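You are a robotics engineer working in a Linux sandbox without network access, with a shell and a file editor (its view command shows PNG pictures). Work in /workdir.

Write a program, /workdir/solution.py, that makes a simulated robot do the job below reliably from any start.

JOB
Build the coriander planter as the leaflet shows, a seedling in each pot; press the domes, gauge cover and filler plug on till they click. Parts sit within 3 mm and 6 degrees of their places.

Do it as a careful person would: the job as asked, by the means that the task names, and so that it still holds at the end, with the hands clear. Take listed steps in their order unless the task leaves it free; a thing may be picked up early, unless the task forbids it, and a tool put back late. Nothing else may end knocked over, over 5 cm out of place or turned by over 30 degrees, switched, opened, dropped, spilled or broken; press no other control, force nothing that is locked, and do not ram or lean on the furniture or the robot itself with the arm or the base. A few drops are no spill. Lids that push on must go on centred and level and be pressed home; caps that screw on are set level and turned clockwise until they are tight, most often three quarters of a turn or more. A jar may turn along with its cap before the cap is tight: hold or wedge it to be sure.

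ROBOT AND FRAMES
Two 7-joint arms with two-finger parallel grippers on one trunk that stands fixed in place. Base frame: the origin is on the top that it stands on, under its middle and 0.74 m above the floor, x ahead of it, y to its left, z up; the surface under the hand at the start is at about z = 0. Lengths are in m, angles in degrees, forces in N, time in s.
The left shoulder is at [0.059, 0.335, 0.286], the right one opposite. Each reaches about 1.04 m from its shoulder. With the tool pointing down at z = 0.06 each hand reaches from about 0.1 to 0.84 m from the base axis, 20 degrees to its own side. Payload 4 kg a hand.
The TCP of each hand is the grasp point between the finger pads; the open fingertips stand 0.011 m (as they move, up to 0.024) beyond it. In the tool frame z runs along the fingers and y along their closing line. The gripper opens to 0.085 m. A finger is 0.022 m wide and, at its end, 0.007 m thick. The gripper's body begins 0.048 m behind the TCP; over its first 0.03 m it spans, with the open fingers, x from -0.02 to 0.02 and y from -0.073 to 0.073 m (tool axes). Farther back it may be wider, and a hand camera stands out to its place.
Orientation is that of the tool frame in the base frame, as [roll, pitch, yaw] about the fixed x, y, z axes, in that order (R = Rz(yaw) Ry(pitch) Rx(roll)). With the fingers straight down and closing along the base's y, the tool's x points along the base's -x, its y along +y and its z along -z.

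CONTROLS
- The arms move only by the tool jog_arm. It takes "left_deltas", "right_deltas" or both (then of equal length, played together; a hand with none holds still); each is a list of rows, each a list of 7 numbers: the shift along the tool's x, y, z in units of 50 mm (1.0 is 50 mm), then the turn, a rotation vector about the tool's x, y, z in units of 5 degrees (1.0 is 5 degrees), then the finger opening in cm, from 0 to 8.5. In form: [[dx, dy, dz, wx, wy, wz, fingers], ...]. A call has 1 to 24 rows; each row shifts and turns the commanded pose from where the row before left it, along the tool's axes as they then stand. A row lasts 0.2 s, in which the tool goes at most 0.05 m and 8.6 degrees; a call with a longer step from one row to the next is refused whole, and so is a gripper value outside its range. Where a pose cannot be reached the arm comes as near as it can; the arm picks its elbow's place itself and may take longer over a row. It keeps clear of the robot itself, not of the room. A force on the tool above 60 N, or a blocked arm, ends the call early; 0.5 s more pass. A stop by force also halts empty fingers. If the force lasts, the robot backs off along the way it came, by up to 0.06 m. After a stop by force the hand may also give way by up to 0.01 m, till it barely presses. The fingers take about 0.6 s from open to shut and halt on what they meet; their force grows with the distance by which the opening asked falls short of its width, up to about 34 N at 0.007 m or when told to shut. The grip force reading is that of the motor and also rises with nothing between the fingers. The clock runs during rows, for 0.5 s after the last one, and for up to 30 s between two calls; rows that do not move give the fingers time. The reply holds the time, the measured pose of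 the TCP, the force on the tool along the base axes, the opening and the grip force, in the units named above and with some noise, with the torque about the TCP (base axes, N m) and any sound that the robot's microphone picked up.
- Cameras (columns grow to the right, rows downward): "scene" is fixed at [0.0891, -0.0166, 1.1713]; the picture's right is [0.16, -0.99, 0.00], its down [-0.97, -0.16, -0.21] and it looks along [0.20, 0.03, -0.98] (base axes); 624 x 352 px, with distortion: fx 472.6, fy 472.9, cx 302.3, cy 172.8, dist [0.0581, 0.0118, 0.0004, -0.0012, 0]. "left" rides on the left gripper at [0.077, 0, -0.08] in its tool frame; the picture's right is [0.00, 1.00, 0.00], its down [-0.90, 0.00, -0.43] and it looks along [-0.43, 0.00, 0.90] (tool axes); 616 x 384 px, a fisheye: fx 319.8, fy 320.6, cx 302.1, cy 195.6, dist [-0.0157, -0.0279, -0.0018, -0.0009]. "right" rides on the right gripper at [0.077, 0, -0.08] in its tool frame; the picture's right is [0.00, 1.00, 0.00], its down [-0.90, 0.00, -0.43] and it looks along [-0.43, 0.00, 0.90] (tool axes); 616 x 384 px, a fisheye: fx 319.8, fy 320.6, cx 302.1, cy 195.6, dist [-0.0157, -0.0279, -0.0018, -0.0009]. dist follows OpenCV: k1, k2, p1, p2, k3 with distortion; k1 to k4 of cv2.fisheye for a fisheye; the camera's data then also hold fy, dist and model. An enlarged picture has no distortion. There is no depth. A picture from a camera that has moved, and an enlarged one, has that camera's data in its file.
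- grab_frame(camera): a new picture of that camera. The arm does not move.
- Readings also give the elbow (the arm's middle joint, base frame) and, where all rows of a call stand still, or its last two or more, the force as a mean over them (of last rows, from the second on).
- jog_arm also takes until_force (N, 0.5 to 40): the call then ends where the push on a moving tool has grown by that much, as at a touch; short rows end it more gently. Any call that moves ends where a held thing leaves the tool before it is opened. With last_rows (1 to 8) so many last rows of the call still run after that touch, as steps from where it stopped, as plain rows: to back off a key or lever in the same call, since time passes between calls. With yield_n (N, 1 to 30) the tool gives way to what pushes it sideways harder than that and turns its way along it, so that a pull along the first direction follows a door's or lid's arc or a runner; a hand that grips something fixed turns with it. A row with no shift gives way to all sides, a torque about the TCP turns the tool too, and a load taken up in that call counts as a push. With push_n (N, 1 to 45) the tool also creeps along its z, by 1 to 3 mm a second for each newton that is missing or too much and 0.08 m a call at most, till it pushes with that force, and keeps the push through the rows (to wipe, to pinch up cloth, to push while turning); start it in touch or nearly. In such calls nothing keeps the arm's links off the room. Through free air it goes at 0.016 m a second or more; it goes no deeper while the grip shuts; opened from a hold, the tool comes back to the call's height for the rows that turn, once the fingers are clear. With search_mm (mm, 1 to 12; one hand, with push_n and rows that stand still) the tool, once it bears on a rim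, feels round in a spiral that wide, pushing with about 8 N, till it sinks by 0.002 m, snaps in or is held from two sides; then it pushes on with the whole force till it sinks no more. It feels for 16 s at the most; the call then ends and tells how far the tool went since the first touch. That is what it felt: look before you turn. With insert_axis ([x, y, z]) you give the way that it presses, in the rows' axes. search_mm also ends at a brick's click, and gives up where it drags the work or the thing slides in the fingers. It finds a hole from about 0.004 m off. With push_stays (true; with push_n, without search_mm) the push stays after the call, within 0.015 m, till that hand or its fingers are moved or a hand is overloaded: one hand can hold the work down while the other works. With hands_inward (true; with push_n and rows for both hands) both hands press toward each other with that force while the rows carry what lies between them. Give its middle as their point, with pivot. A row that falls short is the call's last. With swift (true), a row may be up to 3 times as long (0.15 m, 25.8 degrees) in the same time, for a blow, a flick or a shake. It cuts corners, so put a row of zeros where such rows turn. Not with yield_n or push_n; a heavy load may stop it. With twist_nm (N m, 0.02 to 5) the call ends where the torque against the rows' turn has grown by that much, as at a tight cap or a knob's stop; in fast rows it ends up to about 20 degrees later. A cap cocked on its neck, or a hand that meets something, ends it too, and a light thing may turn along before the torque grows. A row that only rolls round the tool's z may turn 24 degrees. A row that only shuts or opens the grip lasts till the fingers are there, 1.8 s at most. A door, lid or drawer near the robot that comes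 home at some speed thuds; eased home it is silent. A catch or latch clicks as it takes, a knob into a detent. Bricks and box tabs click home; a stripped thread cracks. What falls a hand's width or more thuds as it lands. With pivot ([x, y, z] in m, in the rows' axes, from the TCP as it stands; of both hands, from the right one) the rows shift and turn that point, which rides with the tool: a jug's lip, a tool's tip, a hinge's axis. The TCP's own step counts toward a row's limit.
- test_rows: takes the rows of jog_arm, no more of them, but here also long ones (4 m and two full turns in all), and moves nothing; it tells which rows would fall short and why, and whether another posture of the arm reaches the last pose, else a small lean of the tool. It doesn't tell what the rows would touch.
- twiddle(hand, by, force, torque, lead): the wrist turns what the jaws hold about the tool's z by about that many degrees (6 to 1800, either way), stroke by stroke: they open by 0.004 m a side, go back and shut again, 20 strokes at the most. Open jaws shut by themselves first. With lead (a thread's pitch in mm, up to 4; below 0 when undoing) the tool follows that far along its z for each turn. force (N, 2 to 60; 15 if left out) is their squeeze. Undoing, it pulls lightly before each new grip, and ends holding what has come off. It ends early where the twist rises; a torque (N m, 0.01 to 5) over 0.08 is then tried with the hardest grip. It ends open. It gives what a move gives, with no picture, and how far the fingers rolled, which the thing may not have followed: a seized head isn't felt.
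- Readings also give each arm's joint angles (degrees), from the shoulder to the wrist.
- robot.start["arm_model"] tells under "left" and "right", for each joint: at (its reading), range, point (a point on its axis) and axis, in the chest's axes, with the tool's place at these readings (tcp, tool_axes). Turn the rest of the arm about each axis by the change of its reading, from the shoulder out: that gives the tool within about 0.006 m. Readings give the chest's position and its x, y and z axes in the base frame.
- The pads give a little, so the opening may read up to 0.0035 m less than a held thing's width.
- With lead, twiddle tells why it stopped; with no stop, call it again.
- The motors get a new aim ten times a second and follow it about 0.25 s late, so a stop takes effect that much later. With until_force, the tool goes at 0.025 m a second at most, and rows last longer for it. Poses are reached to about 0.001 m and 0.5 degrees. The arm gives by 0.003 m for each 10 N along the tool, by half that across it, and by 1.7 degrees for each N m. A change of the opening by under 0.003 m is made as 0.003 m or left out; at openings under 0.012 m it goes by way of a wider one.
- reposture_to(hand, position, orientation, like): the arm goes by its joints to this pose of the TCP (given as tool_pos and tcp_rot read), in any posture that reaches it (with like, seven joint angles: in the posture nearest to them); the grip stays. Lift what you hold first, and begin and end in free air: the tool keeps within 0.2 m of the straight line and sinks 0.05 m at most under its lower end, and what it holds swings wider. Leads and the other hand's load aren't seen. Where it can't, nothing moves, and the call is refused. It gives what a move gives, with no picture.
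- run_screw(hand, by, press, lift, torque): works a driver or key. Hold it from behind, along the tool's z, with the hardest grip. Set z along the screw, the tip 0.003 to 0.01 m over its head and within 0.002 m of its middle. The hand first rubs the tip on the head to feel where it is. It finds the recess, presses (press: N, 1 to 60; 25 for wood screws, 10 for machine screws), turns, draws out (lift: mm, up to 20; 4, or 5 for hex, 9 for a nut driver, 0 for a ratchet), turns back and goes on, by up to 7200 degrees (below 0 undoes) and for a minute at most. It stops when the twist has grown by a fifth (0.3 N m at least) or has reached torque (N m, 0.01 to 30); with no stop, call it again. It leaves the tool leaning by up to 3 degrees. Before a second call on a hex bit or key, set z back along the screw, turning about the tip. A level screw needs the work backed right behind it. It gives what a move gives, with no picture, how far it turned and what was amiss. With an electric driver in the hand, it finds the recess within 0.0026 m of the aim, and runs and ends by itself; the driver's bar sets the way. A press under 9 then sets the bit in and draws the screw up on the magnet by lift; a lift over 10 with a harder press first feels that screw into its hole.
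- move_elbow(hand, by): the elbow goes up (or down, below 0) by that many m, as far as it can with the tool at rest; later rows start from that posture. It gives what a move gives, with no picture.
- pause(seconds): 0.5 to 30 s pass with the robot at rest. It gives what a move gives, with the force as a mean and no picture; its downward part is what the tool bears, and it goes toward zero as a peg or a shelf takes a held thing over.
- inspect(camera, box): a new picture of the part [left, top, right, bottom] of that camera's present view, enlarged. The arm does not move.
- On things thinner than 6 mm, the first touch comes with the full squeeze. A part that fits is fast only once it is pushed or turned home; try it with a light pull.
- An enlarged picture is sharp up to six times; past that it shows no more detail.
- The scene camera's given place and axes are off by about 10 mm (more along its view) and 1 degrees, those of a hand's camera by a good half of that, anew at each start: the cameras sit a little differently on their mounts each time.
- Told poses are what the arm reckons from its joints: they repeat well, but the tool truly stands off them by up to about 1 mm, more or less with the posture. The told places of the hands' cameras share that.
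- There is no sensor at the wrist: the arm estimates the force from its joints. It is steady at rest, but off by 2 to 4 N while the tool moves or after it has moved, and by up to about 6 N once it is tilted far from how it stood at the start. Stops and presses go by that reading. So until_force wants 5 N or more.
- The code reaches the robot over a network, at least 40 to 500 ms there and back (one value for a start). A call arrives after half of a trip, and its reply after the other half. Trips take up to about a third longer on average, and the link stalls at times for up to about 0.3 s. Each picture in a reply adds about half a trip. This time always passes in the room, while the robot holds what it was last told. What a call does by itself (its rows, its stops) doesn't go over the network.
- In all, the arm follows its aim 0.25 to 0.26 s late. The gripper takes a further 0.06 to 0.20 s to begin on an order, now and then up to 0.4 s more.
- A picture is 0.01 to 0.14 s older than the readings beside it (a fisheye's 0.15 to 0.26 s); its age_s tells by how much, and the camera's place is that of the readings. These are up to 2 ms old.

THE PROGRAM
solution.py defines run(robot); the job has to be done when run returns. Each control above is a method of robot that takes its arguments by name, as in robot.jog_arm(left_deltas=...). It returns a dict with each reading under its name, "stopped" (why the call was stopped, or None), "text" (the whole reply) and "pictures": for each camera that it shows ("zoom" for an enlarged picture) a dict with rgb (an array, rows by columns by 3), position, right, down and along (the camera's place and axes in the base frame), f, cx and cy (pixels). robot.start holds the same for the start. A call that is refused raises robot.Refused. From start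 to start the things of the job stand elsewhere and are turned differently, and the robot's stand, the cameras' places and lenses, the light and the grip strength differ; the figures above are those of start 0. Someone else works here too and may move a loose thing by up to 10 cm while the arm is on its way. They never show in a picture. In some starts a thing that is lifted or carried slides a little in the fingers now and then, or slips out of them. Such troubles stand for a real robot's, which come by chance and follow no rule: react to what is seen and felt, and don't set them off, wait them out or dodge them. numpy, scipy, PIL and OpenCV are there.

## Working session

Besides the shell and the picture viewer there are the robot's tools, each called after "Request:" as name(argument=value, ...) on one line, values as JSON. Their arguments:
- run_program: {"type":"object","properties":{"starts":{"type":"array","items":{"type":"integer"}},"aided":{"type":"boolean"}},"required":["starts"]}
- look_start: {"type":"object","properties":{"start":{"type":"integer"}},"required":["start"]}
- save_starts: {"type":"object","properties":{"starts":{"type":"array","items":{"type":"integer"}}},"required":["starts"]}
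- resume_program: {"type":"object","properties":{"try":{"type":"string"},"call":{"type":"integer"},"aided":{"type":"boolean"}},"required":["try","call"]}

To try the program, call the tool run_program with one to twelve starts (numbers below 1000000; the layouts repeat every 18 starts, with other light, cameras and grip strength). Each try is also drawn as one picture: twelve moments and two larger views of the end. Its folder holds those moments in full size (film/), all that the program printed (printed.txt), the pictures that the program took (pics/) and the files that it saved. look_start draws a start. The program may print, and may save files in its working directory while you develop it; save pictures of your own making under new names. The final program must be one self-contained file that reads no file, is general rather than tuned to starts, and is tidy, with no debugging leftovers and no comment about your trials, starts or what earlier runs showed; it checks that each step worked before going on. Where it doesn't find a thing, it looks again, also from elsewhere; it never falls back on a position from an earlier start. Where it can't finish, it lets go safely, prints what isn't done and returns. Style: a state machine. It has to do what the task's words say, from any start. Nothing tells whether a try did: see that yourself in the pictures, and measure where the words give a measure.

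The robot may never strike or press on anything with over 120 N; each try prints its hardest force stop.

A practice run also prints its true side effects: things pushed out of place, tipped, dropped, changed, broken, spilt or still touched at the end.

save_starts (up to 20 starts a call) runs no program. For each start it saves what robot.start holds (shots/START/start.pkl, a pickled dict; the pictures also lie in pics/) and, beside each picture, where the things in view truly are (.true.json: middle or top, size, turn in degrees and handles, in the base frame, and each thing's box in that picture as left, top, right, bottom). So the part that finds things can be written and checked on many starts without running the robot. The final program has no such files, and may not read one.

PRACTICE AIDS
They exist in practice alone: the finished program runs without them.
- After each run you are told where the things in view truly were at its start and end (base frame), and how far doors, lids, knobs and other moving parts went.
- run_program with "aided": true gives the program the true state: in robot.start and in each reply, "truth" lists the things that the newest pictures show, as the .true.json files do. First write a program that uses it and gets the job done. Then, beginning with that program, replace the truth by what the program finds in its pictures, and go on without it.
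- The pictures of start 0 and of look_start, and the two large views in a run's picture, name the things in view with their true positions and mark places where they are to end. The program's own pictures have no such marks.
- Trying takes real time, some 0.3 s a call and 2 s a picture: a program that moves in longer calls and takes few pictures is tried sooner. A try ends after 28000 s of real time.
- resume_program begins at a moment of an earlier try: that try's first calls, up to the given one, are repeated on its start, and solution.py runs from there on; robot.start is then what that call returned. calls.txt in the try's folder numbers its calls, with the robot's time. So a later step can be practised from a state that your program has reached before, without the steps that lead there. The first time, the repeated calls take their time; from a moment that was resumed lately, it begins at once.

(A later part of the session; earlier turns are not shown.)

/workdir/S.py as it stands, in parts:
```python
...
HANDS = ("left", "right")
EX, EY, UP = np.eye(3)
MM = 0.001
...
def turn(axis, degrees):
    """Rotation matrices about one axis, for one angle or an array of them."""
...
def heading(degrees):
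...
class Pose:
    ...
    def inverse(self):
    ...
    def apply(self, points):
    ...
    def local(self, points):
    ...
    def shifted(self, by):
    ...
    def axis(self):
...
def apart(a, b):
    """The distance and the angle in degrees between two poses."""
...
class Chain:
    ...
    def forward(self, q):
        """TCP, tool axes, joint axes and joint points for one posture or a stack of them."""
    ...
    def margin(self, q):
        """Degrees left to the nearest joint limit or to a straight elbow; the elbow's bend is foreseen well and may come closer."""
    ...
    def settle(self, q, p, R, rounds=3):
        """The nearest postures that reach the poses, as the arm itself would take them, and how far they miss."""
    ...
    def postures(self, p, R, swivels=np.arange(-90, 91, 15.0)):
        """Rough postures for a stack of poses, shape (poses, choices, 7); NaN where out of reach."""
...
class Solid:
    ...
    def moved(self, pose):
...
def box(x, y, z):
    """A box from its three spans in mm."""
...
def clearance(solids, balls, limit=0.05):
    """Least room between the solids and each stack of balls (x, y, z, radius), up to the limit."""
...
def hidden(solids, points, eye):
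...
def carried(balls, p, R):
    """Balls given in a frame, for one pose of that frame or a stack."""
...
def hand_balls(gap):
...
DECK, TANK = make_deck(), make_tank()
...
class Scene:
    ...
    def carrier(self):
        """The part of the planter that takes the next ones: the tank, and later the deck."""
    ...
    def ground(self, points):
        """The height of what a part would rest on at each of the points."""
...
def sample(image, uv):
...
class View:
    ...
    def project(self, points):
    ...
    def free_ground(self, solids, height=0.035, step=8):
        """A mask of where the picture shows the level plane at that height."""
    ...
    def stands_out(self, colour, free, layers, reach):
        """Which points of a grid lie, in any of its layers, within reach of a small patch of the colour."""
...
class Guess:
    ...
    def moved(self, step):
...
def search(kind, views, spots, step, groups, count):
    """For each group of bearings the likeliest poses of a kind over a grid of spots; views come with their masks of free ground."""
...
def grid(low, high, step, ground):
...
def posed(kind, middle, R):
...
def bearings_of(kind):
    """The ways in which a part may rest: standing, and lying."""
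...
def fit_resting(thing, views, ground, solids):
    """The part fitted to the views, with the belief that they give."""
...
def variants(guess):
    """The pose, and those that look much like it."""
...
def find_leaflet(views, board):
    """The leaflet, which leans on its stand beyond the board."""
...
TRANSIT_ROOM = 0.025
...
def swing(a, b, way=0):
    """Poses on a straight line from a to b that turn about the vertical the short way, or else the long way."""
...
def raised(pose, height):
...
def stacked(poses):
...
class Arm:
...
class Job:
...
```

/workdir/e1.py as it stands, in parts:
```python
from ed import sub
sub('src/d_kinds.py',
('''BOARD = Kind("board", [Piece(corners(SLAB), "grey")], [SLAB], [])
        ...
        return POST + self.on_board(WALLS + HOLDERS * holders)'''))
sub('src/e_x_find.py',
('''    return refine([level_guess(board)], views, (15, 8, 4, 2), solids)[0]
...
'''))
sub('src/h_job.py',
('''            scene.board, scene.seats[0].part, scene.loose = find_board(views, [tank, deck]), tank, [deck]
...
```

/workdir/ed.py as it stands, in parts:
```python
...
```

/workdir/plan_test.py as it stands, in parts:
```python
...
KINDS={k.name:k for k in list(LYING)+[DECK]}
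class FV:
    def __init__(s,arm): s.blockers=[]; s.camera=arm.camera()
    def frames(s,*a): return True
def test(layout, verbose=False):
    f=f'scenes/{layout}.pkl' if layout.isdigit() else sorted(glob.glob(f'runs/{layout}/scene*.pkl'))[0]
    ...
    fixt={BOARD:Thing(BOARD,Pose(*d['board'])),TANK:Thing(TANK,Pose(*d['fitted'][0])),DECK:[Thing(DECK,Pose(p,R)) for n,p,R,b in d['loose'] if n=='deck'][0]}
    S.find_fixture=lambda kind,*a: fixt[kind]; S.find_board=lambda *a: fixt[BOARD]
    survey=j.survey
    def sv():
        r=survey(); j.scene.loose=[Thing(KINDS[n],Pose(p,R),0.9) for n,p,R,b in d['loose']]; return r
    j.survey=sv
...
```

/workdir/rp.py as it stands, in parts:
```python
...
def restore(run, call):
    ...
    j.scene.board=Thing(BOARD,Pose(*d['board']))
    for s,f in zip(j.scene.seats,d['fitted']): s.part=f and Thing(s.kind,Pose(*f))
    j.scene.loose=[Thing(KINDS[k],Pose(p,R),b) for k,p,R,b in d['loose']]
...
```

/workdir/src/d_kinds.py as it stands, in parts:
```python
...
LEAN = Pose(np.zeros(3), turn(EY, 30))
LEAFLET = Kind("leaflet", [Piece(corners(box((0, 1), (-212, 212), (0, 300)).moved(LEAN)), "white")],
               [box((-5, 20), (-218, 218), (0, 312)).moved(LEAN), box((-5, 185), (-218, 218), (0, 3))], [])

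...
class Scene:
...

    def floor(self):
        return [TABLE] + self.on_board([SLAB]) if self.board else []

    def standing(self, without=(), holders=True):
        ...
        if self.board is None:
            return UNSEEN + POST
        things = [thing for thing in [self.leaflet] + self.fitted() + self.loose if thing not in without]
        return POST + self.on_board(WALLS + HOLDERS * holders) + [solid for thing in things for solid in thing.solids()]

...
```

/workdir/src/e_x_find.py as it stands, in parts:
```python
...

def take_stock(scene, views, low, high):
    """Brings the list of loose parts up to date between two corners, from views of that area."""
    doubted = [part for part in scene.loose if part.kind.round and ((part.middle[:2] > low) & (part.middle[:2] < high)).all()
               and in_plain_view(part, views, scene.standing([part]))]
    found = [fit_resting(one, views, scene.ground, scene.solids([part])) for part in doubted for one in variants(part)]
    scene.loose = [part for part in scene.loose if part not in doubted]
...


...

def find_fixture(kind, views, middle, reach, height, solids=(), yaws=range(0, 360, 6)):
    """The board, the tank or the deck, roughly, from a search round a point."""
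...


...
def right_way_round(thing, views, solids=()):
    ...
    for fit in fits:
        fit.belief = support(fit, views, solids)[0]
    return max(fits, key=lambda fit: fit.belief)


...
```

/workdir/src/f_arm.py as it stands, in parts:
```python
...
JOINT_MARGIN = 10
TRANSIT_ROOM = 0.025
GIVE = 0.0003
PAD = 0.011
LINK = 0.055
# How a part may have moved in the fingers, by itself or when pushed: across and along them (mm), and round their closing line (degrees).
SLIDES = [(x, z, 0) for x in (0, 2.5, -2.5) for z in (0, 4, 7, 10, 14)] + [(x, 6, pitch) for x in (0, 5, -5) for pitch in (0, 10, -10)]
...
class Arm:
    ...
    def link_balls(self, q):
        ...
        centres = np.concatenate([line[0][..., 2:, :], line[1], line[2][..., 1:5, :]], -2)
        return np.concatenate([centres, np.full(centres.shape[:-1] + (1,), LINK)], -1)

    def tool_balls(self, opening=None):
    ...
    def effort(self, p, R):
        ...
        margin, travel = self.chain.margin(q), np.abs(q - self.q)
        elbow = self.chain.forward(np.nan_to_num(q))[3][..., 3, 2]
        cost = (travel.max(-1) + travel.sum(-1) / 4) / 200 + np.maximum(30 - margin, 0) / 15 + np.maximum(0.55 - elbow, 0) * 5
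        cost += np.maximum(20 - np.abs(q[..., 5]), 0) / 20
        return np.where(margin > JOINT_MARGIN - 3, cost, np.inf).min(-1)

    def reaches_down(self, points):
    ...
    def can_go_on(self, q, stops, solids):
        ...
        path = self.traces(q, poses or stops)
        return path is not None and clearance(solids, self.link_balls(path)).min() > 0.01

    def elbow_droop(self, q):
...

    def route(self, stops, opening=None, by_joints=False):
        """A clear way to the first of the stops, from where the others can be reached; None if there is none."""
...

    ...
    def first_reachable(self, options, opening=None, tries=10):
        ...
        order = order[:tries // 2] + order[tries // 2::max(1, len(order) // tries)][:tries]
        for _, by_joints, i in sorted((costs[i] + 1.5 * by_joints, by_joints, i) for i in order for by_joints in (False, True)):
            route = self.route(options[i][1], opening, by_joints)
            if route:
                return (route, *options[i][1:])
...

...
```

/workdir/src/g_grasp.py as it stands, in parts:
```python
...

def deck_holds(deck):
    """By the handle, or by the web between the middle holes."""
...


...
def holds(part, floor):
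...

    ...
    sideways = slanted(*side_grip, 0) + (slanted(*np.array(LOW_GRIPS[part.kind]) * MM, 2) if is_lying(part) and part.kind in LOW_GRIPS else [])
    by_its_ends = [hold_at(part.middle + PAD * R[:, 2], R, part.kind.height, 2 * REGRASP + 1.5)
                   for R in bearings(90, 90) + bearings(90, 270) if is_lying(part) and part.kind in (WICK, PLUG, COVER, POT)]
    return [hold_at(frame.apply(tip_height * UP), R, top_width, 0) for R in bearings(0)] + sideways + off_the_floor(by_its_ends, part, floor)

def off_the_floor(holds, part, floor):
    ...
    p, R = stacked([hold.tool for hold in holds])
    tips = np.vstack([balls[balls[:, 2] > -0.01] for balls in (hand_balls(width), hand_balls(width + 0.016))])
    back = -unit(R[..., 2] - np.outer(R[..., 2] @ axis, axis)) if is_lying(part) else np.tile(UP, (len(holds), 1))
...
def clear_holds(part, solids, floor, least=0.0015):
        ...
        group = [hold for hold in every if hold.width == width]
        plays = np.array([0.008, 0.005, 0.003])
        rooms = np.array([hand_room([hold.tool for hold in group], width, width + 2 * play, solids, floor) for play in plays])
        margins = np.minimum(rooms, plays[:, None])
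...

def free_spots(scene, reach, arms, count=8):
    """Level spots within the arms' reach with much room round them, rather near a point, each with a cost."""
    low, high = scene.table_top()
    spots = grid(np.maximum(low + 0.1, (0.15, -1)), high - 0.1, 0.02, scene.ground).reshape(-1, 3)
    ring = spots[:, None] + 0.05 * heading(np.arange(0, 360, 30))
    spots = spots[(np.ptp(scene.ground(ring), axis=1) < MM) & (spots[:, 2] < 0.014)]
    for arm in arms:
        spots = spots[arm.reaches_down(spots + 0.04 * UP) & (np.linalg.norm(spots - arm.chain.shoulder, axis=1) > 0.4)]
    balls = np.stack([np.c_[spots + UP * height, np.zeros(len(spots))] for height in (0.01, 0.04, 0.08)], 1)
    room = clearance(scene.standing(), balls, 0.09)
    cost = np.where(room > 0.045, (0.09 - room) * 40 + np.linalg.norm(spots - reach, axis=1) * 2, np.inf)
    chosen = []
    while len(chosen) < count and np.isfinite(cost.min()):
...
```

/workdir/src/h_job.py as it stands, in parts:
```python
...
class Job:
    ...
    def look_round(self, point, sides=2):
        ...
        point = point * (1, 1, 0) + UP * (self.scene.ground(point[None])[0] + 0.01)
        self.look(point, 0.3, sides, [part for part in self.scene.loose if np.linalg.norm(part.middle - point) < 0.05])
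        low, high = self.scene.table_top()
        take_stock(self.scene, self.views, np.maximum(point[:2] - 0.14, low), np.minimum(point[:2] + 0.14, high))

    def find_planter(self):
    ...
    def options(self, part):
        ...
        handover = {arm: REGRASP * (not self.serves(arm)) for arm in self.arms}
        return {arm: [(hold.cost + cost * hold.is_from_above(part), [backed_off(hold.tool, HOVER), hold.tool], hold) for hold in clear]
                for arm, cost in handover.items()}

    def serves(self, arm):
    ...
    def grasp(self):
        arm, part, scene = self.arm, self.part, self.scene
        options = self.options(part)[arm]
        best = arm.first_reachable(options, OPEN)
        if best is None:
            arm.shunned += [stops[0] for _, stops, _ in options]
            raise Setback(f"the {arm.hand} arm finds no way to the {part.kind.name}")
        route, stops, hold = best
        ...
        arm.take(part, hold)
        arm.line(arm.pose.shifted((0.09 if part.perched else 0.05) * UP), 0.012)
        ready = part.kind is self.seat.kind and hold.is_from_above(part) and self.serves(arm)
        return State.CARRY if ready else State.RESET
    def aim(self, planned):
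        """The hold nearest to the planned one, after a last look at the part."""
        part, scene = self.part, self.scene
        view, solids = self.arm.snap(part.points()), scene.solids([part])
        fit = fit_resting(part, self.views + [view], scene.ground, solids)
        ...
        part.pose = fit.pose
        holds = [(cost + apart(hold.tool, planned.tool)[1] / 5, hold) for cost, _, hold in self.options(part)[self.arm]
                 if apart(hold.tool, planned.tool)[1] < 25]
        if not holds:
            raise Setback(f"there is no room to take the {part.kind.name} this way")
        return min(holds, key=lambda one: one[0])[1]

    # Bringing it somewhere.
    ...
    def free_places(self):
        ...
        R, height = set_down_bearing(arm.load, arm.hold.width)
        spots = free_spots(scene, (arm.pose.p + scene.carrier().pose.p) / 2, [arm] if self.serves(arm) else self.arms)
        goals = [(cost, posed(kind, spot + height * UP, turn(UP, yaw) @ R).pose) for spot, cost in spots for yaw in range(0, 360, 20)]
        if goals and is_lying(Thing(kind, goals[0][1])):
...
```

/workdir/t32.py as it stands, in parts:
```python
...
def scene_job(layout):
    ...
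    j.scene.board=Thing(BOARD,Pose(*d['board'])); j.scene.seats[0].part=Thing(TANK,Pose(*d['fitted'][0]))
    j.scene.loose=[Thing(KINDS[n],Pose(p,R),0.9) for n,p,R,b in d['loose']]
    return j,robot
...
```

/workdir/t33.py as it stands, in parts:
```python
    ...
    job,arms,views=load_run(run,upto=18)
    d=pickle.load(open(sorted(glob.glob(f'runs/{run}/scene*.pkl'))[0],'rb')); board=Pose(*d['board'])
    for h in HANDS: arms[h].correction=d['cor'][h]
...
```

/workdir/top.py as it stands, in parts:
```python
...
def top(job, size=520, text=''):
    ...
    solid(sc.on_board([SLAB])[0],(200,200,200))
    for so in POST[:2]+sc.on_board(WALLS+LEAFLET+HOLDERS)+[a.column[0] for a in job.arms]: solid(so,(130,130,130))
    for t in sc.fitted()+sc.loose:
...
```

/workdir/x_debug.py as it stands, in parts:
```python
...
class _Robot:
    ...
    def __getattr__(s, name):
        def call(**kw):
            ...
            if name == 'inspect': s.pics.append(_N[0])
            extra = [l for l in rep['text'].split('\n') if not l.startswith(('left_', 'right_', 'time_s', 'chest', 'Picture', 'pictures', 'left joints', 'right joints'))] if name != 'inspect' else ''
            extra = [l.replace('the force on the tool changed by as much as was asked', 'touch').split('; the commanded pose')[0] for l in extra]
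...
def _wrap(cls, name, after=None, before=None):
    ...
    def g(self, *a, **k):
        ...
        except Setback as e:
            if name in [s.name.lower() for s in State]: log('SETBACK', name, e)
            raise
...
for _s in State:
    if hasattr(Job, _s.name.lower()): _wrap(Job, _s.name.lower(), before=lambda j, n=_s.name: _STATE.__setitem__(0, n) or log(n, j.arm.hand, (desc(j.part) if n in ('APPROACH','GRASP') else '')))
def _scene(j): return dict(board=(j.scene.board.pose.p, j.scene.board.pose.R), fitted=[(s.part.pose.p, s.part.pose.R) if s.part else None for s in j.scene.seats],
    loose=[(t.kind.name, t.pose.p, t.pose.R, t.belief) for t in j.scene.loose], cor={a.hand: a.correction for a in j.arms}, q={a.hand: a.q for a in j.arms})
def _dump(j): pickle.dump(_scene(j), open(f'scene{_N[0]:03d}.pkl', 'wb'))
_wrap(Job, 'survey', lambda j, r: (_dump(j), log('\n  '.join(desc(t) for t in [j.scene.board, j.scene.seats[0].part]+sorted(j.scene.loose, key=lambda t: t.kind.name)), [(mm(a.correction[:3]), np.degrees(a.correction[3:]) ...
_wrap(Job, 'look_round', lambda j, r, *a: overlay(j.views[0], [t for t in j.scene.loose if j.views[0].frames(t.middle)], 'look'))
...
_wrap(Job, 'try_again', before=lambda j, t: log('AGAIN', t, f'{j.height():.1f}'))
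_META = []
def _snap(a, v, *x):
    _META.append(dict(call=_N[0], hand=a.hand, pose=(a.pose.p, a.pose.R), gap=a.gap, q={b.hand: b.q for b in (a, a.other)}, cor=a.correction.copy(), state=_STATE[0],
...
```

```bash
cd /workdir && cat > e2.py <<'E'
from ed import sub
sub('src/d_kinds.py',('(-212, 212)','(-210, 210)'),('box((-5, 20), (-218, 218), (0, 312)).moved(LEAN), box((-5, 185), (-218, 218), (0, 3))','box((-5, 20), (-216, 216), (0, 312)).moved(LEAN), box((-5, 185), (-216, 216), (0, 3))'))
sub('src/f_arm.py',
('LINK = 0.055\n','LINK, ELBOW = 0.055, 0.085\n'),
('''        return np.concatenate([centres, np.full(centres.shape[:-1] + (1,), LINK)], -1)
''','''        radii = np.where(np.arange(centres.shape[-2]) == 5, ELBOW, LINK)
        return np.concatenate([centres, np.broadcast_to(radii[:, None], centres.shape[:-1] + (1,))], -1)
'''),
('''        elbow = self.chain.forward(np.nan_to_num(q))[3][..., 3, 2]
        cost = (travel.max(-1) + travel.sum(-1) / 4) / 200 + np.maximum(30 - margin, 0) / 15 + np.maximum(0.55 - elbow, 0) * 5
        cost += np.maximum(20 - np.abs(q[..., 5]), 0) / 20
        return np.where(margin > JOINT_MARGIN - 3, cost, np.inf).min(-1)
''','''        elbow = self.chain.forward(np.nan_to_num(q))[3][..., 3, :]
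        room = clearance(self.scene.walls(), np.insert(elbow, 3, ELBOW, -1)[..., None, :])
        cost = (travel.max(-1) + travel.sum(-1) / 4) / 200 + np.maximum(30 - margin, 0) / 15 + np.maximum(0.55 - elbow[..., 2], 0) * 5
        cost += np.maximum(20 - np.abs(q[..., 5]), 0) / 20 + (0.05 - room) * 15
        return np.where((margin > JOINT_MARGIN - 3) & (room > 0), cost, np.inf).min(-1)
'''),
('''self.link_balls(path)).min() > 0.01
''','''self.link_balls(path)).min() > 0.012
'''))
sub('src/d_kinds.py',
('''    def floor(self):''','''    def walls(self):
        return self.on_board(WALLS) if self.board else UNSEEN

    def floor(self):'''),
('''            return UNSEEN + POST''','''            return POST + self.walls()'''),
('POST + self.on_board(WALLS + HOLDERS * holders)','POST + self.walls() + self.on_board(HOLDERS * holders)'))
sub('src/g_grasp.py',
('''    by_its_ends = [hold_at(part.middle + PAD * R[:, 2], R, part.kind.height, 2 * REGRASP + 1.5)
                   for R in bearings(90, 90) + bearings(90, 270) if is_lying(part) and part.kind in (WICK, PLUG, COVER, POT)]
''','''    by_its_ends = [hold_at(part.middle + min(PAD, 0.028 - top_width / 2) * R[:, 2], R, part.kind.height, 2 * REGRASP + 1.5)
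                   for R in bearings(90, 90) + bearings(90, 270) if is_lying(part) and part.kind in (WICK, *FLAT_TOPPED)]
'''),
('''        plays = np.array([0.008, 0.005, 0.003])
''','''        plays = np.minimum([0.008, 0.005, 0.003], (OPEN - width) / 2)
'''),
('hand_balls(width + 0.016))','hand_balls(min(OPEN, width + 0.016)))'))
sub('src/e_x_find.py',
('''def take_stock(scene, views, low, high):
    """Brings the list of loose parts up to date between two corners, from views of that area."""
    doubted = [part for part in scene.loose if part.kind.round and ((part.middle[:2] > low) & (part.middle[:2] < high)).all()
               and in_plain_view(part, views, scene.standing([part]))]
''','''def take_stock(scene, views, low, high, aimed_at=()):
    """Brings the list of loose parts up to date between two corners, from views of that area."""
    doubted = [part for part in scene.loose if part.kind.round and ((part.middle[:2] > low) & (part.middle[:2] < high)).all()
               and (part in aimed_at or in_plain_view(part, views, scene.standing([part])))]
'''),
('''def find_fixture(''','''def is_planted(pot, view):
    """Whether the view shows something in the pot's mouth, which is much darker than its rim when empty."""
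    mouth, rim = (pot.pose.apply(points) for points in (np.vstack([circle(0, 0, 58, r, 12) for r in (4, 8, 12)]), circle(0, 0, 51, 21.5)))
    shown = view.frames(mouth, 3) & ~hidden(view.blockers, mouth, view.camera.p)
    inside, around = (np.median(sample(view.image, view.project(points)[None]).max(-1)) for points in (mouth, rim))
    return shown.mean() > 0.8 and inside > 0.72 * around


def find_fixture('''))
sub('src/h_job.py',
('''        self.look(point, 0.3, sides, [part for part in self.scene.loose if np.linalg.norm(part.middle - point) < 0.05])
        low, high = self.scene.table_top()
        take_stock(self.scene, self.views, np.maximum(point[:2] - 0.14, low), np.minimum(point[:2] + 0.14, high))
''','''        aimed_at = [part for part in self.scene.loose if np.linalg.norm((part.middle - point)[:2]) < 0.015]
        self.look(point, 0.3, sides, aimed_at)
        low, high = self.scene.table_top()
        take_stock(self.scene, self.views, np.maximum(point[:2] - 0.14, low), np.minimum(point[:2] + 0.14, high), aimed_at)
'''),
('''        return {arm: [(hold.cost + cost * hold.is_from_above(part), [backed_off(hold.tool, HOVER), hold.tool], hold) for hold in clear]
                for arm, cost in handover.items()}
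''','''        stops = [[backed_off(hold.tool, HOVER), hold.tool, lifted(hold.tool, part)] for hold in clear]
        return {arm: [(hold.cost + cost * hold.is_from_above(part), way, hold) for hold, way in zip(clear, stops)]
                for arm, cost in handover.items()}
'''),
('''        arm.line(arm.pose.shifted((0.09 if part.perched else 0.05) * UP), 0.012)
''','''        arm.line(lifted(arm.pose, part), 0.012)
'''),
('''        holds = [(cost + apart(hold.tool, planned.tool)[1] / 5, hold) for cost, _, hold in self.options(part)[self.arm]
                 if apart(hold.tool, planned.tool)[1] < 25]
        if not holds:
            raise Setback(f"there is no room to take the {part.kind.name} this way")
        return min(holds, key=lambda one: one[0])[1]
''','''        alike = [(cost + apart(hold.tool, planned.tool)[1] / 2, stops, hold) for cost, stops, hold in self.options(part)[arm]
                 if apart(hold.tool, planned.tool)[1] < 25]
        for _, stops, hold in sorted(alike, key=lambda option: option[0]):
            if arm.can_go_on(arm.q, [arm.pose] + stops, arm.obstacles()):
                return hold
        raise Setback(f"there is no room to take the {part.kind.name} this way")
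'''),
('''        part, scene = self.part, self.scene
        view, solids = self.arm.snap(part.points()), scene.solids([part])''','''        arm, part, scene = self.arm, self.part, self.scene
        view, solids = arm.snap(part.points()), scene.solids([part])'''),
('''        fit.belief = support(fit, views, solids)[0]
        off = np.abs(seat.pose().local(fit.pose.p)) / MM
        return fit.belief > 0.33 and (off''','''        seen = support(fit, views, solids)[0] > 0.3 or (part.kind is SEEDLING and any(is_planted(seat.host.part, view) for view in views))
        off = np.abs(seat.pose().local(fit.pose.p)) / MM
        return seen and (off'''))
sub('src/g_grasp.py',('''def deck_holds(deck):''','''def lifted(tool, part):
    return tool.shifted((0.09 if part.perched else 0.05) * UP)


def deck_holds(deck):'''))
# offline tools
sub('x_debug.py',("def _scene(j): return dict(board=","def _scene(j): return dict(leaflet=(j.scene.leaflet.pose.p, j.scene.leaflet.pose.R), board="),
("[j.scene.board, j.scene.seats[0].part]+sorted","[j.scene.board, j.scene.leaflet, j.scene.seats[0].part]+sorted"),
("_META = []\n",'''_follow = Arm.follow
def _fol(a, poses):
    if poses: q = a.chain.follow(a.q, poses)[0][-1]
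    try: _follow(a, poses)
    finally:
        if poses:
            e0, e1 = a.chain.forward(q)[3][3], a.chain.forward(a.q)[3][3]
            room = clearance(a.scene.walls(), a.link_balls(a.q), 0.3)
            if np.linalg.norm(e0-e1) > 0.02 or room < 0.012: log('    elbow off', mm(e1-e0), 'room', mm(room), a.q.tolist())
Arm.follow = _fol
_META = []
'''),
("if not l.startswith(('left_',","if not l.startswith(('head pan', 'hardest press', 'stops so far', 'left_',"),
("    if hasattr(Job, _s.name.lower())","    if hasattr(Job, _s.name.lower())"),
("            if name in [s.name.lower() for s in State]: log('SETBACK', name, e)","            if name in [s.name.lower() for s in State] and not hasattr(e, 'told'): log('SETBACK', name, e); e.told = 1"))
sub('top.py',("POST[:2]+sc.on_board(WALLS+LEAFLET+HOLDERS)","POST[:2]+sc.on_board(WALLS+HOLDERS)+sc.leaflet.solids()"))
sub('rp.py',("    for s,f in zip(","    j.scene.leaflet=Thing(LEAFLET,Pose(*d['leaflet']) if 'leaflet' in d else Pose(*d['board'])@Pose(np.array([0.195,0.005,0]),np.eye(3)))\n    for s,f in zip("))
sub('plan_test.py',("S.find_board=lambda *a: fixt[BOARD]","S.find_board=lambda *a: fixt[BOARD]; S.find_leaflet=lambda *a: leaflet(d)"),
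("class FV:","def leaflet(d): return Thing(LEAFLET,Pose(*d['leaflet']) if 'leaflet' in d else Pose(*d['board'])@Pose(np.array([0.195,0.005,0]),np.eye(3)))\nclass FV:"),
("j.scene.loose=[Thing(KINDS[n],Pose(p,R),0.9) for n,p,R,b in d['loose']]; return r","j.scene.loose=loose(j,d); return r"),
("def test(","def loose(j,d):\n    L=[Thing(KINDS[n],Pose(p,R),0.9) for n,p,R,b in d['loose']]\n    return [t for t in L if t.kind in (WICK,DECK) or not overlap(t,[bounds(j.scene.seats[0].part)]+j.scene.leaflet.solids())]\ndef test("))
sub('t32.py',("    j.scene.loose=[Thing(KINDS[n],Pose(p,R),0.9) for n,p,R,b in d['loose']]","    j.scene.leaflet=leaflet(d); j.scene.loose=loose(j,d)"))
E
python3 e2.py && python3 build.py x_debug.py && export OMP_NUM_THREADS=1 && (timeout 560 python3 plan_test.py 5 8 > tmp/p1.txt 2>&1 & timeout 560 python3 plan_test.py 2 10 > tmp/p2.txt 2>&1; wait); cat tmp/p1.txt tmp/p2.txt
```

```text
reset: the right arm finds no clear way
The planter is built.
layout 5: robot 1120s calls 478 rep 3 cpu 103s setbacks 1 | wiL0.0 wiL0.0 wiL0.3 wiR~5.2 wiR0.0 deR0.0 flR~4.0 flR0.0 fiL0.3 gaR~4.7 gaR0.0 poL0.0 poL~4.3 poL0.0 poL~5.0 poL0.0 poL~10.5 poL~4.4 poL0.0 seL0.0 seL0.0 seL0.0 seR~4.2 seR0.0 doR~4.8 doR0.0 doR~5.0 doR0.0 doR~9.3 doR~4.1 doR0.0 doR~10.2 doR~4.3 doR0.0
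grasp: the left arm finds no way to the wick
grasp: the left arm finds no way to the wick
grasp: the left arm finds no way to the wick
grasp: the left arm finds no way to the wick
reset: the right arm finds no clear way
reset: the right arm finds no clear way
reset: the right arm finds no clear way
reset: the right arm finds no clear way
Not fitted: wick, deck, float, filler plug, gauge cover, pot, pot, pot, pot, seedling, seedling, seedling, seedling, dome, dome, dome, dome
layout 8: robot 303s calls 122 rep 3 cpu 38s setbacks 8 | wiR0.1 wiR1.2 wiR~4.1 wiR0.0 doR~7.2 wiR~4.3
grasp: the right arm finds no way to the dome
grasp: the right arm finds no way to the dome
grasp: the right arm finds no way to the dome
grasp: the right arm finds no way to the dome
The planter is built.
layout 2: robot 1194s calls 497 rep 6 cpu 110s setbacks 4 | wiR0.1 wiL0.0 wiR~4.3 wiR0.0 wiR~4.2 wiR0.0 deR0.0 flR~4.0 flR0.0 fiR~4.2 fiL0.0 gaR~8.7 gaR~4.2 gaR0.0 poL0.0 poL0.0 poL~4.0 poL0.0 poL~9.8 poL~4.3 poL0.0 seL0.0 seL0.1 seR0.0 seR0.0 doR~5.3 doR0.0 doR~5.9 doR0.0 doR~10.1 doR~4.2 doR0.0 doR~7.5 doR0.0
  missing dome
The planter is built.
layout 10: robot 1090s calls 436 rep 11 cpu 98s setbacks 0 | wiR0.0 wiR0.0 wiR~5.3 wiR0.0 wiR~4.2 wiL0.0 deL0.3 flR~4.0 flR0.0 fiR~4.2 fiL0.0 gaR~6.8 gaR0.0 poL0.0 poL0.0 poR0.0 poR~6.0 poR0.0 seL0.0 seL0.0 seR0.0 seL~12.0 seL~4.2 seL0.0 doR~4.0 doR0.0 doR~4.7 doR0.0 doR~4.7 doR0.0
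```

```bash
cd /workdir && cat > t35.py <<'E'
"""Why a route fails: t35.py layout state [nth]"""
from plan_test import *
import collections
from top import top
from mont import mont
class Stop(Exception): pass
def why_joint(a, stops, opening):
    solids, balls, goal = a.obstacles(), a.tool_balls(opening), stops[0]; out_=[]
    end = clearance(solids + a.guard, carried(balls, goal.p, goal.R)); start=a.room(a.q, balls, solids)
    needed = min(TRANSIT_ROOM, end - 0.002, start - 0.002)
    for lift, height in ((0.25, 0.25), (0.36, 0.36), (0.16, 0.16), (0, 0.25), (0.25, 0)):
        leave, top = swing(a.pose, raised(a.pose, lift)), raised(goal, height)
        out, smooth = a.chain.follow(a.q, leave)
        if not smooth or a.chain.margin(out).min() < min(JOINT_MARGIN / 2, a.chain.margin(a.q) - 0.5): out_.append(f'leave({int(smooth)},{a.chain.margin(out).min():.0f})'); continue
        if a.room(out,balls,solids).min()<=needed: out_.append(f'leaveroom {a.room(out,balls,solids).min():.3f}'); continue
        q = a.chain.postures(top.p[None], top.R[None])[0]
        q, miss = a.chain.settle(q[a.chain.margin(q) > JOINT_MARGIN], top.p, top.R, 6); q = q[miss < 0.001]
        if not len(q): out_.append('top'); continue
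        cost = np.abs(q - out[-1]).max(-1) / 4 + [a.elbow_droop(one) for one in q] - np.minimum(a.chain.margin(q), 30); r=''
        for e in q[np.argsort(cost)[:6]]:
            down = a.traces(e, swing(top, goal)); line = np.linspace(out[-1], e, int(np.abs(e - out[-1]).max() / 5) + 2)
            r+='d' if down is None else 'l' if a.room(line,balls,solids).min()<=needed else 'r' if a.room(down,balls,solids).min()<=needed else 'g' if not a.can_go_on(down[-1], stops, solids) else '+'
        out_.append(r)
    return f'start {start:.3f} end {end:.3f}', out_
fr=Arm.first_reachable; n=[int(sys.argv[3]) if len(sys.argv)>3 else 1]; J=[]
ji=Job.__init__
def init(j,r): ji(j,r); J.append(j)
Job.__init__=init
def first(a,options,opening=None,tries=10):
    r=fr(a,options,opening,tries)
    if r is None and bool(a.load)==(sys.argv[2]=='reset'):
        n[0]-=1
        if n[0]==0:
            c=a.costs(options,opening,a.obstacles()) if options else []
            print(a.hand,a.q,(a.pose.p*1000).round(),a.pose.axis.round(2),'margin',a.chain.margin(a.q),'options',len(options),'finite',np.isfinite(c).sum(), 'part',J[0].part.middle.round(3))
            for i in np.argsort(c)[:6]:
                if np.isfinite(c[i]): st=options[i][1]; print(f'{c[i]:.1f}',(st[0].p*1000).round(),st[0].axis.round(2),*why_joint(a,st,opening))
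            mont([top(J[0],900)],'tmp/a.jpg',1,900); raise Stop
    return r
Arm.first_reachable=first
try: test(sys.argv[1])
except Stop: pass
E
export OMP_NUM_THREADS=1; (timeout 300 python3 t35.py 8 grasp > tmp/p1.txt 2>&1; timeout 300 python3 t35.py 8 reset >> tmp/p1.txt 2>&1) & (timeout 300 python3 t35.py 5 reset > tmp/p2.txt 2>&1); wait; cat tmp/p1.txt tmp/p2.txt
```

```text
left [ 95.1  30.1  34.  100.9 -57.   45.3 151. ] [ 138. -234.  198.] [-0.19 -0.46 -0.87] margin 24.0 options 7 finite 4 part [ 0.153 -0.325  0.03 ]
7.1 [ 171. -303.  114.] [-0.22 -0.26 -0.94] start 0.011 end 0.019 ['llllll', 'llllll', 'llllll', 'llllll', 'llllll']
7.6 [ 181. -322.  114.] [-0.34 -0.03 -0.94] start 0.011 end 0.024 ['top', 'top', 'llllll', 'top', 'llllll']
7.6 [ 180. -315.  114.] [-0.32 -0.12 -0.94] start 0.011 end 0.024 ['llllll', 'top', 'llllll', 'llllll', 'llllll']
8.6 [ 181. -329.  114.] [-0.34  0.06 -0.94] start 0.011 end 0.025 ['top', 'top', 'top', 'top', 'llllll']
grasp: the left arm finds no way to the wick
grasp: the left arm finds no way to the wick
grasp: the left arm finds no way to the wick
grasp: the left arm finds no way to the wick
right [-11.4  29.   -7.5 137.3   0.3  48.8  -6.2] [ 160. -326.   97.] [-0.57  0.1  -0.82] margin 23.099999999999966 options 0 finite 0 part [ 0.153 -0.325  0.03 ]
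right [94.6 47.  -9.8 90.9 45.3 58.  50.3] [121. 184.  77.] [ 0.51  0.02 -0.86] margin 59.0 options 94 finite 32 part [0.146 0.185 0.015]
1.4 [448.  97. 116.] [ 0.14  0.81 -0.57] start 0.023 end 0.050 ['leaveroom 0.012', 'leaveroom 0.012', 'leaveroom 0.012', 'lllldl', 'leaveroom 0.012']
1.4 [448. 157. 116.] [ 0.14  0.81 -0.57] start 0.023 end 0.050 ['leaveroom 0.012', 'leaveroom 0.012', 'leaveroom 0.012', 'lllldl', 'leaveroom 0.012']
1.4 [445. 218. 116.] [ 0.41  0.71 -0.57] start 0.023 end 0.050 ['leaveroom 0.012', 'leaveroom 0.012', 'leaveroom 0.012', 'llllll', 'leaveroom 0.012']
1.4 [445. 158. 116.] [ 0.41  0.71 -0.57] start 0.023 end 0.043 ['leaveroom 0.012', 'leaveroom 0.012', 'leaveroom 0.012', 'llllll', 'leaveroom 0.012']
1.4 [448. 217. 116.] [ 0.14  0.81 -0.57] start 0.023 end 0.050 ['leaveroom 0.012', 'leaveroom 0.012', 'leaveroom 0.012', 'lllddl', 'leaveroom 0.012']
1.5 [448.  37. 116.] [ 0.14  0.81 -0.57] start 0.023 end 0.050 ['leaveroom 0.012', 'leaveroom 0.012', 'leaveroom 0.012', 'lllldl', 'leaveroom 0.012']
```

```bash
cd /workdir && cat > t36.py <<'E'
from plan_test import *
class Stop(Exception): pass
r0=Job.reset
def reset(j):
    g=j.free_places(); o=j.placings(g,0.05)
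    if not o:
        arm=j.arm; print(len(g), j.serves(arm), arm.load.pose.p, arm.load.pose.axis, arm.hold, can_stand(arm.load.pose.inverse(),arm.hold.width))
        tools=[goal@arm.load.pose.inverse() for _,goal in g]
        if tools:
            print(tools[0]); p,R=stacked(tools)
            for w in (0.012,0.02,0.023): print(clearance(j.scene.floor(),carried(hand_balls(w),p,R))[:3])
        raise Stop
    return r0(j)
Job.reset=reset
try: test(sys.argv[1])
except Stop: pass
E
OMP_NUM_THREADS=1 timeout 300 python3 t36.py 8
```

```text
grasp: the left arm finds no way to the wick
grasp: the left arm finds no way to the wick
grasp: the left arm finds no way to the wick
grasp: the left arm finds no way to the wick
18 False [ 1.37658345e-02 -5.55111512e-17  3.31574751e-02] [-5.73576436e-01 -7.93985346e-14 -8.19152044e-01] Hold(tool=Pose(p=array([ 0.16047352, -0.32597111,  0.04691061]), R=array([[ 8.07700430e-01, -1.66304125e-01, -5.65652679e-01],
       [-1.36282234e-01, -9.86074504e-01,  9.53112061e-02],
       [-5.73626331e-01,  1.05508488e-04, -8.19117099e-01]])), width=np.float64(0.012), cost=np.float64(4.281658087411542), opening=np.float64(0.028)) True
Pose(p=array([0.28225797, 0.14352839, 0.04712138]), R=array([[-8.19152044e-01,  2.50342618e-14,  5.73576436e-01],
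       [-2.50342618e-14,  1.00000000e+00, -7.93985346e-14],
       [-5.73576436e-01, -7.93985346e-14, -8.19152044e-01]]))
[0.00867008 0.00866872 0.00866764]
[0.00881269 0.00881091 0.00880947]
[0.00892531 0.00892338 0.00892181]
```

```bash
cd /workdir && cat > e3.py <<'E'
from ed import sub
sub('src/g_grasp.py',
('''def free_spots(scene, reach, arms, count=8):
    """Level spots within the arms' reach with much room round them, rather near a point, each with a cost."""
''','''def free_spots(scene, radius, giver, takers, count=8):
    """Level spots of that radius where one arm can leave a part for any of the takers, each with a cost."""
'''),
('''    ring = spots[:, None] + 0.05 * heading(np.arange(0, 360, 30))
    spots = spots[(np.ptp(scene.ground(ring), axis=1) < MM) & (spots[:, 2] < 0.014)]
    for arm in arms:
        spots = spots[arm.reaches_down(spots + 0.04 * UP) & (np.linalg.norm(spots - arm.chain.shoulder, axis=1) > 0.4)]
''','''    ring = spots[:, None] + radius * heading(np.arange(0, 360, 30))
    spots = spots[(np.ptp(scene.ground(ring), axis=1) < MM) & (spots[:, 2] < 0.014)]
    handy = {arm: arm.reaches_down(spots + 0.04 * UP) & (np.linalg.norm(spots - arm.chain.shoulder, axis=1) > 0.4) for arm in (giver, *takers)}
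'''),
('''    cost = np.where(room > 0.045, (0.09 - room) * 40 + np.linalg.norm(spots - reach, axis=1) * 2, np.inf)
''','''    way = np.linalg.norm(spots - (giver.pose.p + scene.carrier().pose.p) / 2, axis=1)
    cost = (0.09 - room) * 40 + way * 2 + 1.5 * ~handy[giver] + 0.5 * ~handy[takers[0]]
    cost[(room < max(radius, 0.035)) | ~np.any([handy[arm] for arm in takers], 0)] = np.inf
'''))
sub('src/h_job.py',
('''        spots = free_spots(scene, (arm.pose.p + scene.carrier().pose.p) / 2, [arm] if self.serves(arm) else self.arms)
''','''        takers = [one for one in (arm, arm.other) if self.serves(one) or kind is not self.seat.kind] or self.arms
        spots = free_spots(scene, 0.01 + (GRIPS[kind][2] * MM if abs(R[2, 2]) > 0.8 else kind.height) / 2, arm, takers)
'''),
('''            arm.shunned += [stops[0] for _, stops, _ in options]
''','''            arm.shunned += [stops[0] for _, stops, _ in options] * 3
'''))
sub('src/f_arm.py',
('TRANSIT_ROOM = 0.025\n','TRANSIT_ROOMS = (0.025, 0.009)\n'),
('''    def route(self, stops, opening=None, by_joints=False):''','''    def route(self, stops, opening, by_joints, room):'''),
('min(TRANSIT_ROOM, end','min(room, end'),
('''        for _, by_joints, i in sorted((costs[i] + 1.5 * by_joints, by_joints, i) for i in order for by_joints in (False, True)):
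            route = self.route(options[i][1], opening, by_joints)
''','''        ways = [(costs[i] + 1.5 * by_joints + 6 * (room < TRANSIT_ROOMS[0]), i, by_joints, room)
                for i in order for by_joints in (False, True) for room in TRANSIT_ROOMS]
        for _, i, by_joints, room in sorted(ways):
            route = self.route(options[i][1], opening, by_joints, room)
'''))
sub('t35.py',('min(TRANSIT_ROOM,','min(0.009,'))
E
python3 e3.py && python3 build.py x_debug.py && export OMP_NUM_THREADS=1 && (timeout 560 python3 plan_test.py 8 5 > tmp/p1.txt 2>&1 & timeout 560 python3 plan_test.py 2 12 > tmp/p2.txt 2>&1; wait); cat tmp/p1.txt tmp/p2.txt
```

```text
grasp: the left arm finds no way to the wick
grasp: the left arm finds no way to the wick
  missing pot
The planter is built.
layout 8: robot 1072s calls 448 rep 9 cpu 96s setbacks 2 | wiR0.1 wiR1.2 wiR~4.1 wiR0.0 doR~7.2 wiR~4.2 wiL0.0 deL0.0 flR~4.0 flR0.0 fiR~4.0 fiL0.0 gaR~4.7 gaR0.0 poL0.0 poL0.0 poR0.0 seR0.0 seL0.0 seR0.3 seL~4.0 seL0.0 doR0.0 doR~4.6 doR0.0 doR~5.2 doR0.0 doR~9.0 doR~4.0 doR0.0
The planter is built.
layout 5: robot 1147s calls 482 rep 8 cpu 99s setbacks 0 | wiL0.0 wiL0.0 wiL0.3 wiR~5.2 wiR0.0 deR0.0 flR~4.0 flR0.0 fiL0.3 gaR~4.7 gaR0.0 poL0.0 poL~4.3 poL0.0 poL~5.0 poL0.0 poL~10.5 poL~4.4 poL0.0 seL0.0 seL0.0 seL0.0 seR~4.2 seL0.0 doR~4.8 doR0.0 doR~5.0 doR0.0 doR~9.3 doR~4.1 doR0.0 doR~10.2 doR~4.2 doR0.0
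The planter is built.
layout 2: robot 1135s calls 476 rep 8 cpu 97s setbacks 0 | wiR0.1 wiL0.0 wiR~4.3 wiR0.0 wiR~4.2 wiR0.0 deR0.0 flR~4.0 flR0.0 fiR~4.3 fiL0.0 gaR~8.7 gaR~4.1 gaR0.0 poL0.0 poL0.0 poL~4.0 poL0.0 poL~9.8 poL~4.3 poL0.0 seL0.0 seL0.0 seR0.0 seR0.0 doR~5.3 doR0.0 doR~5.9 doR0.0 doR~7.5 doR0.0 doR~9.9 doR~4.5 doR0.0
The planter is built.
layout 12: robot 1061s calls 449 rep 9 cpu 98s setbacks 0 | wiR0.3 wiL0.4 wiL0.3 wiL~4.7 wiL0.0 deL2.0 flR0.0 fiL0.2 gaR~5.1 gaR0.0 poL0.0 poL0.0 poR~4.7 poL0.0 poL~10.1 poL~4.2 poL0.0 seL0.0 seL0.0 seL0.0 seL~8.0 seL~4.1 seL0.0 doR~4.7 doR0.0 doR~5.0 doR0.0 doR~4.3 doR0.0 doR~4.5 doR0.0
```

```bash
cd /workdir && cat > t37.py <<'E'
from ld import *
import sys
run=sys.argv[1]; tgt=np.array(eval(sys.argv[2]))/1000
job,arms,views=load_run(run,upto=18)
d=pickle.load(open(sorted(glob.glob(f'runs/{run}/scene*.pkl'))[0],'rb')); board=Pose(*d['board'])
for h in HANDS: arms[h].correction=d['cor'][h]
ims=[]
for i,v in enumerate(views):
    if v.frames(tgt,10) and not hidden(v.blockers,tgt[None],v.camera.p)[0]:
        u,w=v.project(tgt).astype(int); im=np.pad(v.rgb[:,:,::-1],((120,120),(120,120),(0,0)))[w:w+240,u:u+240].copy()
        cv2.putText(im,str(i),(3,15),0,0.5,(0,0,255),1); ims.append(im)
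mont(ims,'tmp/a.jpg',5,360)
E
OMP_NUM_THREADS=1 python3 t37.py 020_start57 174,-25,35
```

```text
(no output)
```

View /workdir/tmp/a.jpg

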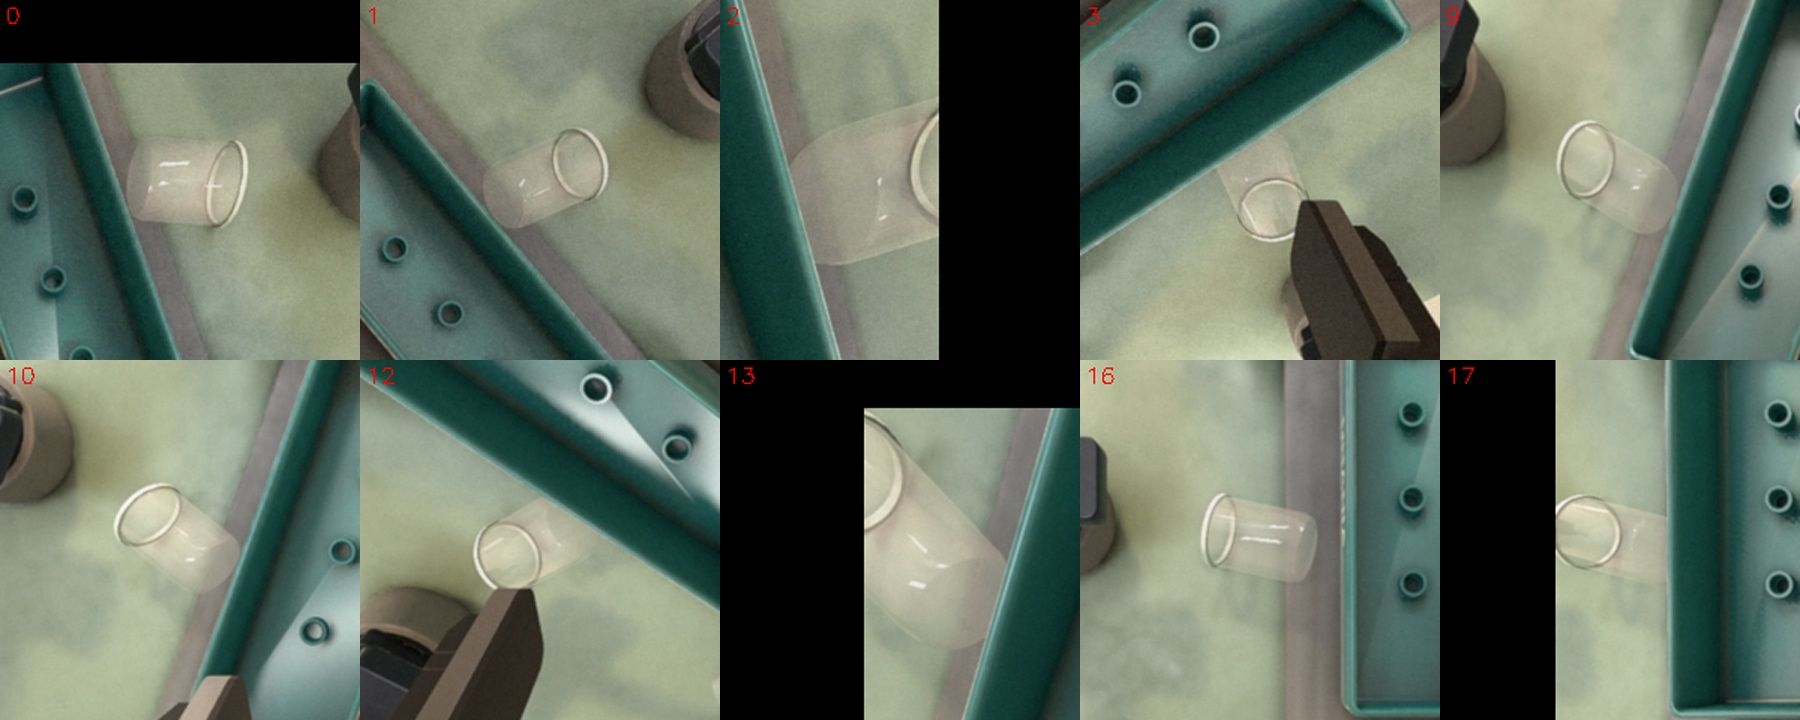

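```bash
cd /workdir && cat > sv.py <<'E'
"""Offline survey of a run."""
from ld import *
import S
def survey_of(run):
    job,arms,views=load_run(run,upto=18)
    d=pickle.load(open(sorted(glob.glob(f'runs/{run}/scene*.pkl'))[0],'rb')); sc=job.scene
    for h in HANDS: arms[h].correction=d['cor'][h]
    sc.board=Thing(BOARD,Pose(*d['board'])); sc.leaflet=find_leaflet(views[:5],sc.board); sc.seats[0].part=Thing(TANK,Pose(*d['fitted'][0]))
    sc.loose=[Thing(DECK,Pose(p,R),b) for n,p,R,b in d['loose'] if n=='deck']
    return job,sc,views
def desc(t): return f"{t.kind.name}@{np.round(t.middle*1000).astype(int).tolist()} ax{np.round(t.pose.axis,2).tolist()} b{t.belief:.2f}"
E
cat > t38.py <<'E'
from sv import *
import sys
job,sc,views=survey_of(sys.argv[1]); tgt=np.array(eval(sys.argv[2]))/1000; kind=eval(sys.argv[3])
V=views[5:9]+views[14:18]
taken=sc.standing(holders=False); masked=[(v,v.free_ground(taken)) for v in V]
spots=grid(*sc.table_top(),0.005,sc.ground)
spots[clearance(taken, np.dstack([spots + 0.014 * UP, np.full(spots.shape[:2], 0.005)])[:, :, None]) < 0, 2] = -1
for k,g in enumerate(search(kind,masked,spots,0.005,bearings_of(kind),12)):
    if np.linalg.norm(g.middle-tgt)<0.06:
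        print(k,'guess',desc(g))
        for o in variants(g): print('    ',desc(fit_resting(o,V,sc.ground,sc.solids())))
if len(sys.argv)>4:
    g=posed(kind,tgt,turn(UP,float(sys.argv[4]))@turn(EY,90)); f=fit_resting(g,V,sc.ground,sc.solids()); print('from truth',desc(f))
    f=fit_resting(f,V,sc.ground,sc.solids()); print('again',desc(f),[np.round(support(f,[v],sc.solids()),2) for v in V])
print([(i,v.stands_out('milky',m,[tgt[None,None]],0.008)[0,0]) for i,(v,m) in enumerate(masked) if v.frames(tgt)])
E
OMP_NUM_THREADS=1 python3 t38.py 020_start57 174,-25,35 DOME -14
```

```text
from truth dome@[174, -25, 35] ax[0.95, -0.25, 0.19] b0.74
again dome@[174, -25, 35] ax[0.95, -0.25, 0.19] b0.74 [array([0., 0.]), array([0., 0.]), array([0.89, 0.51]), array([0., 0.]), array([0., 0.]), array([0.11, 0.33]), array([0.67, 1.19]), array([0.64, 0.77])]
[(2, np.False_), (3, np.False_), (6, np.True_), (7, np.True_)]
```

```bash
cd /workdir && cat >> t38.py <<'E'
for name,VV,z in (('all',masked,None),('all z6',masked,0.006),('all z12',masked,0.012),('v6',masked[6:7],None),('v7',masked[7:],None),('v2',masked[2:3],None)):
    sp=grid(tgt-0.05,tgt+0.05,0.005,sc.ground if z is None else lambda s:z)
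    print(name,[(desc(g),desc(fit_resting(g,V,sc.ground,sc.solids()))) for g in search(kind,VV,sp,0.005,bearings_of(kind)[1:],1)])
E
OMP_NUM_THREADS=1 python3 t38.py 020_start57 174,-25,35 DOME -14
```

```text
from truth dome@[174, -25, 35] ax[0.95, -0.25, 0.19] b0.74
again dome@[174, -25, 35] ax[0.95, -0.25, 0.19] b0.74 [array([0., 0.]), array([0., 0.]), array([0.89, 0.51]), array([0., 0.]), array([0., 0.]), array([0.11, 0.33]), array([0.67, 1.19]), array([0.64, 0.77])]
[(2, np.False_), (3, np.False_), (6, np.True_), (7, np.True_)]
all [('dome@[169, -20, 26] ax[-0.97, 0.26, -0.01] b0.00', 'dome@[169, -24, 39] ax[-0.97, 0.23, 0.03] b0.56')]
all z6 [('dome@[169, -20, 32] ax[-0.97, 0.26, -0.01] b0.00', 'dome@[169, -24, 39] ax[-0.97, 0.23, 0.03] b0.60')]
all z12 [('dome@[169, -20, 38] ax[-0.97, 0.26, -0.01] b0.00', 'dome@[169, -24, 39] ax[-0.97, 0.23, 0.03] b0.60')]
v6 [('dome@[169, -20, 26] ax[0.97, -0.26, -0.01] b0.00', 'dome@[169, -24, 37] ax[0.97, -0.24, -0.08] b0.45')]
v7 [('dome@[164, 0, 26] ax[0.0, 1.0, -0.01] b0.00', 'dome@[161, -1, 29] ax[-0.0, 0.99, -0.15] b0.29')]
v2 [('dome@[124, -25, 26] ax[0.97, 0.26, -0.01] b0.00', 'dome@[119, -24, 29] ax[0.94, 0.33, 0.06] b0.20')]
```

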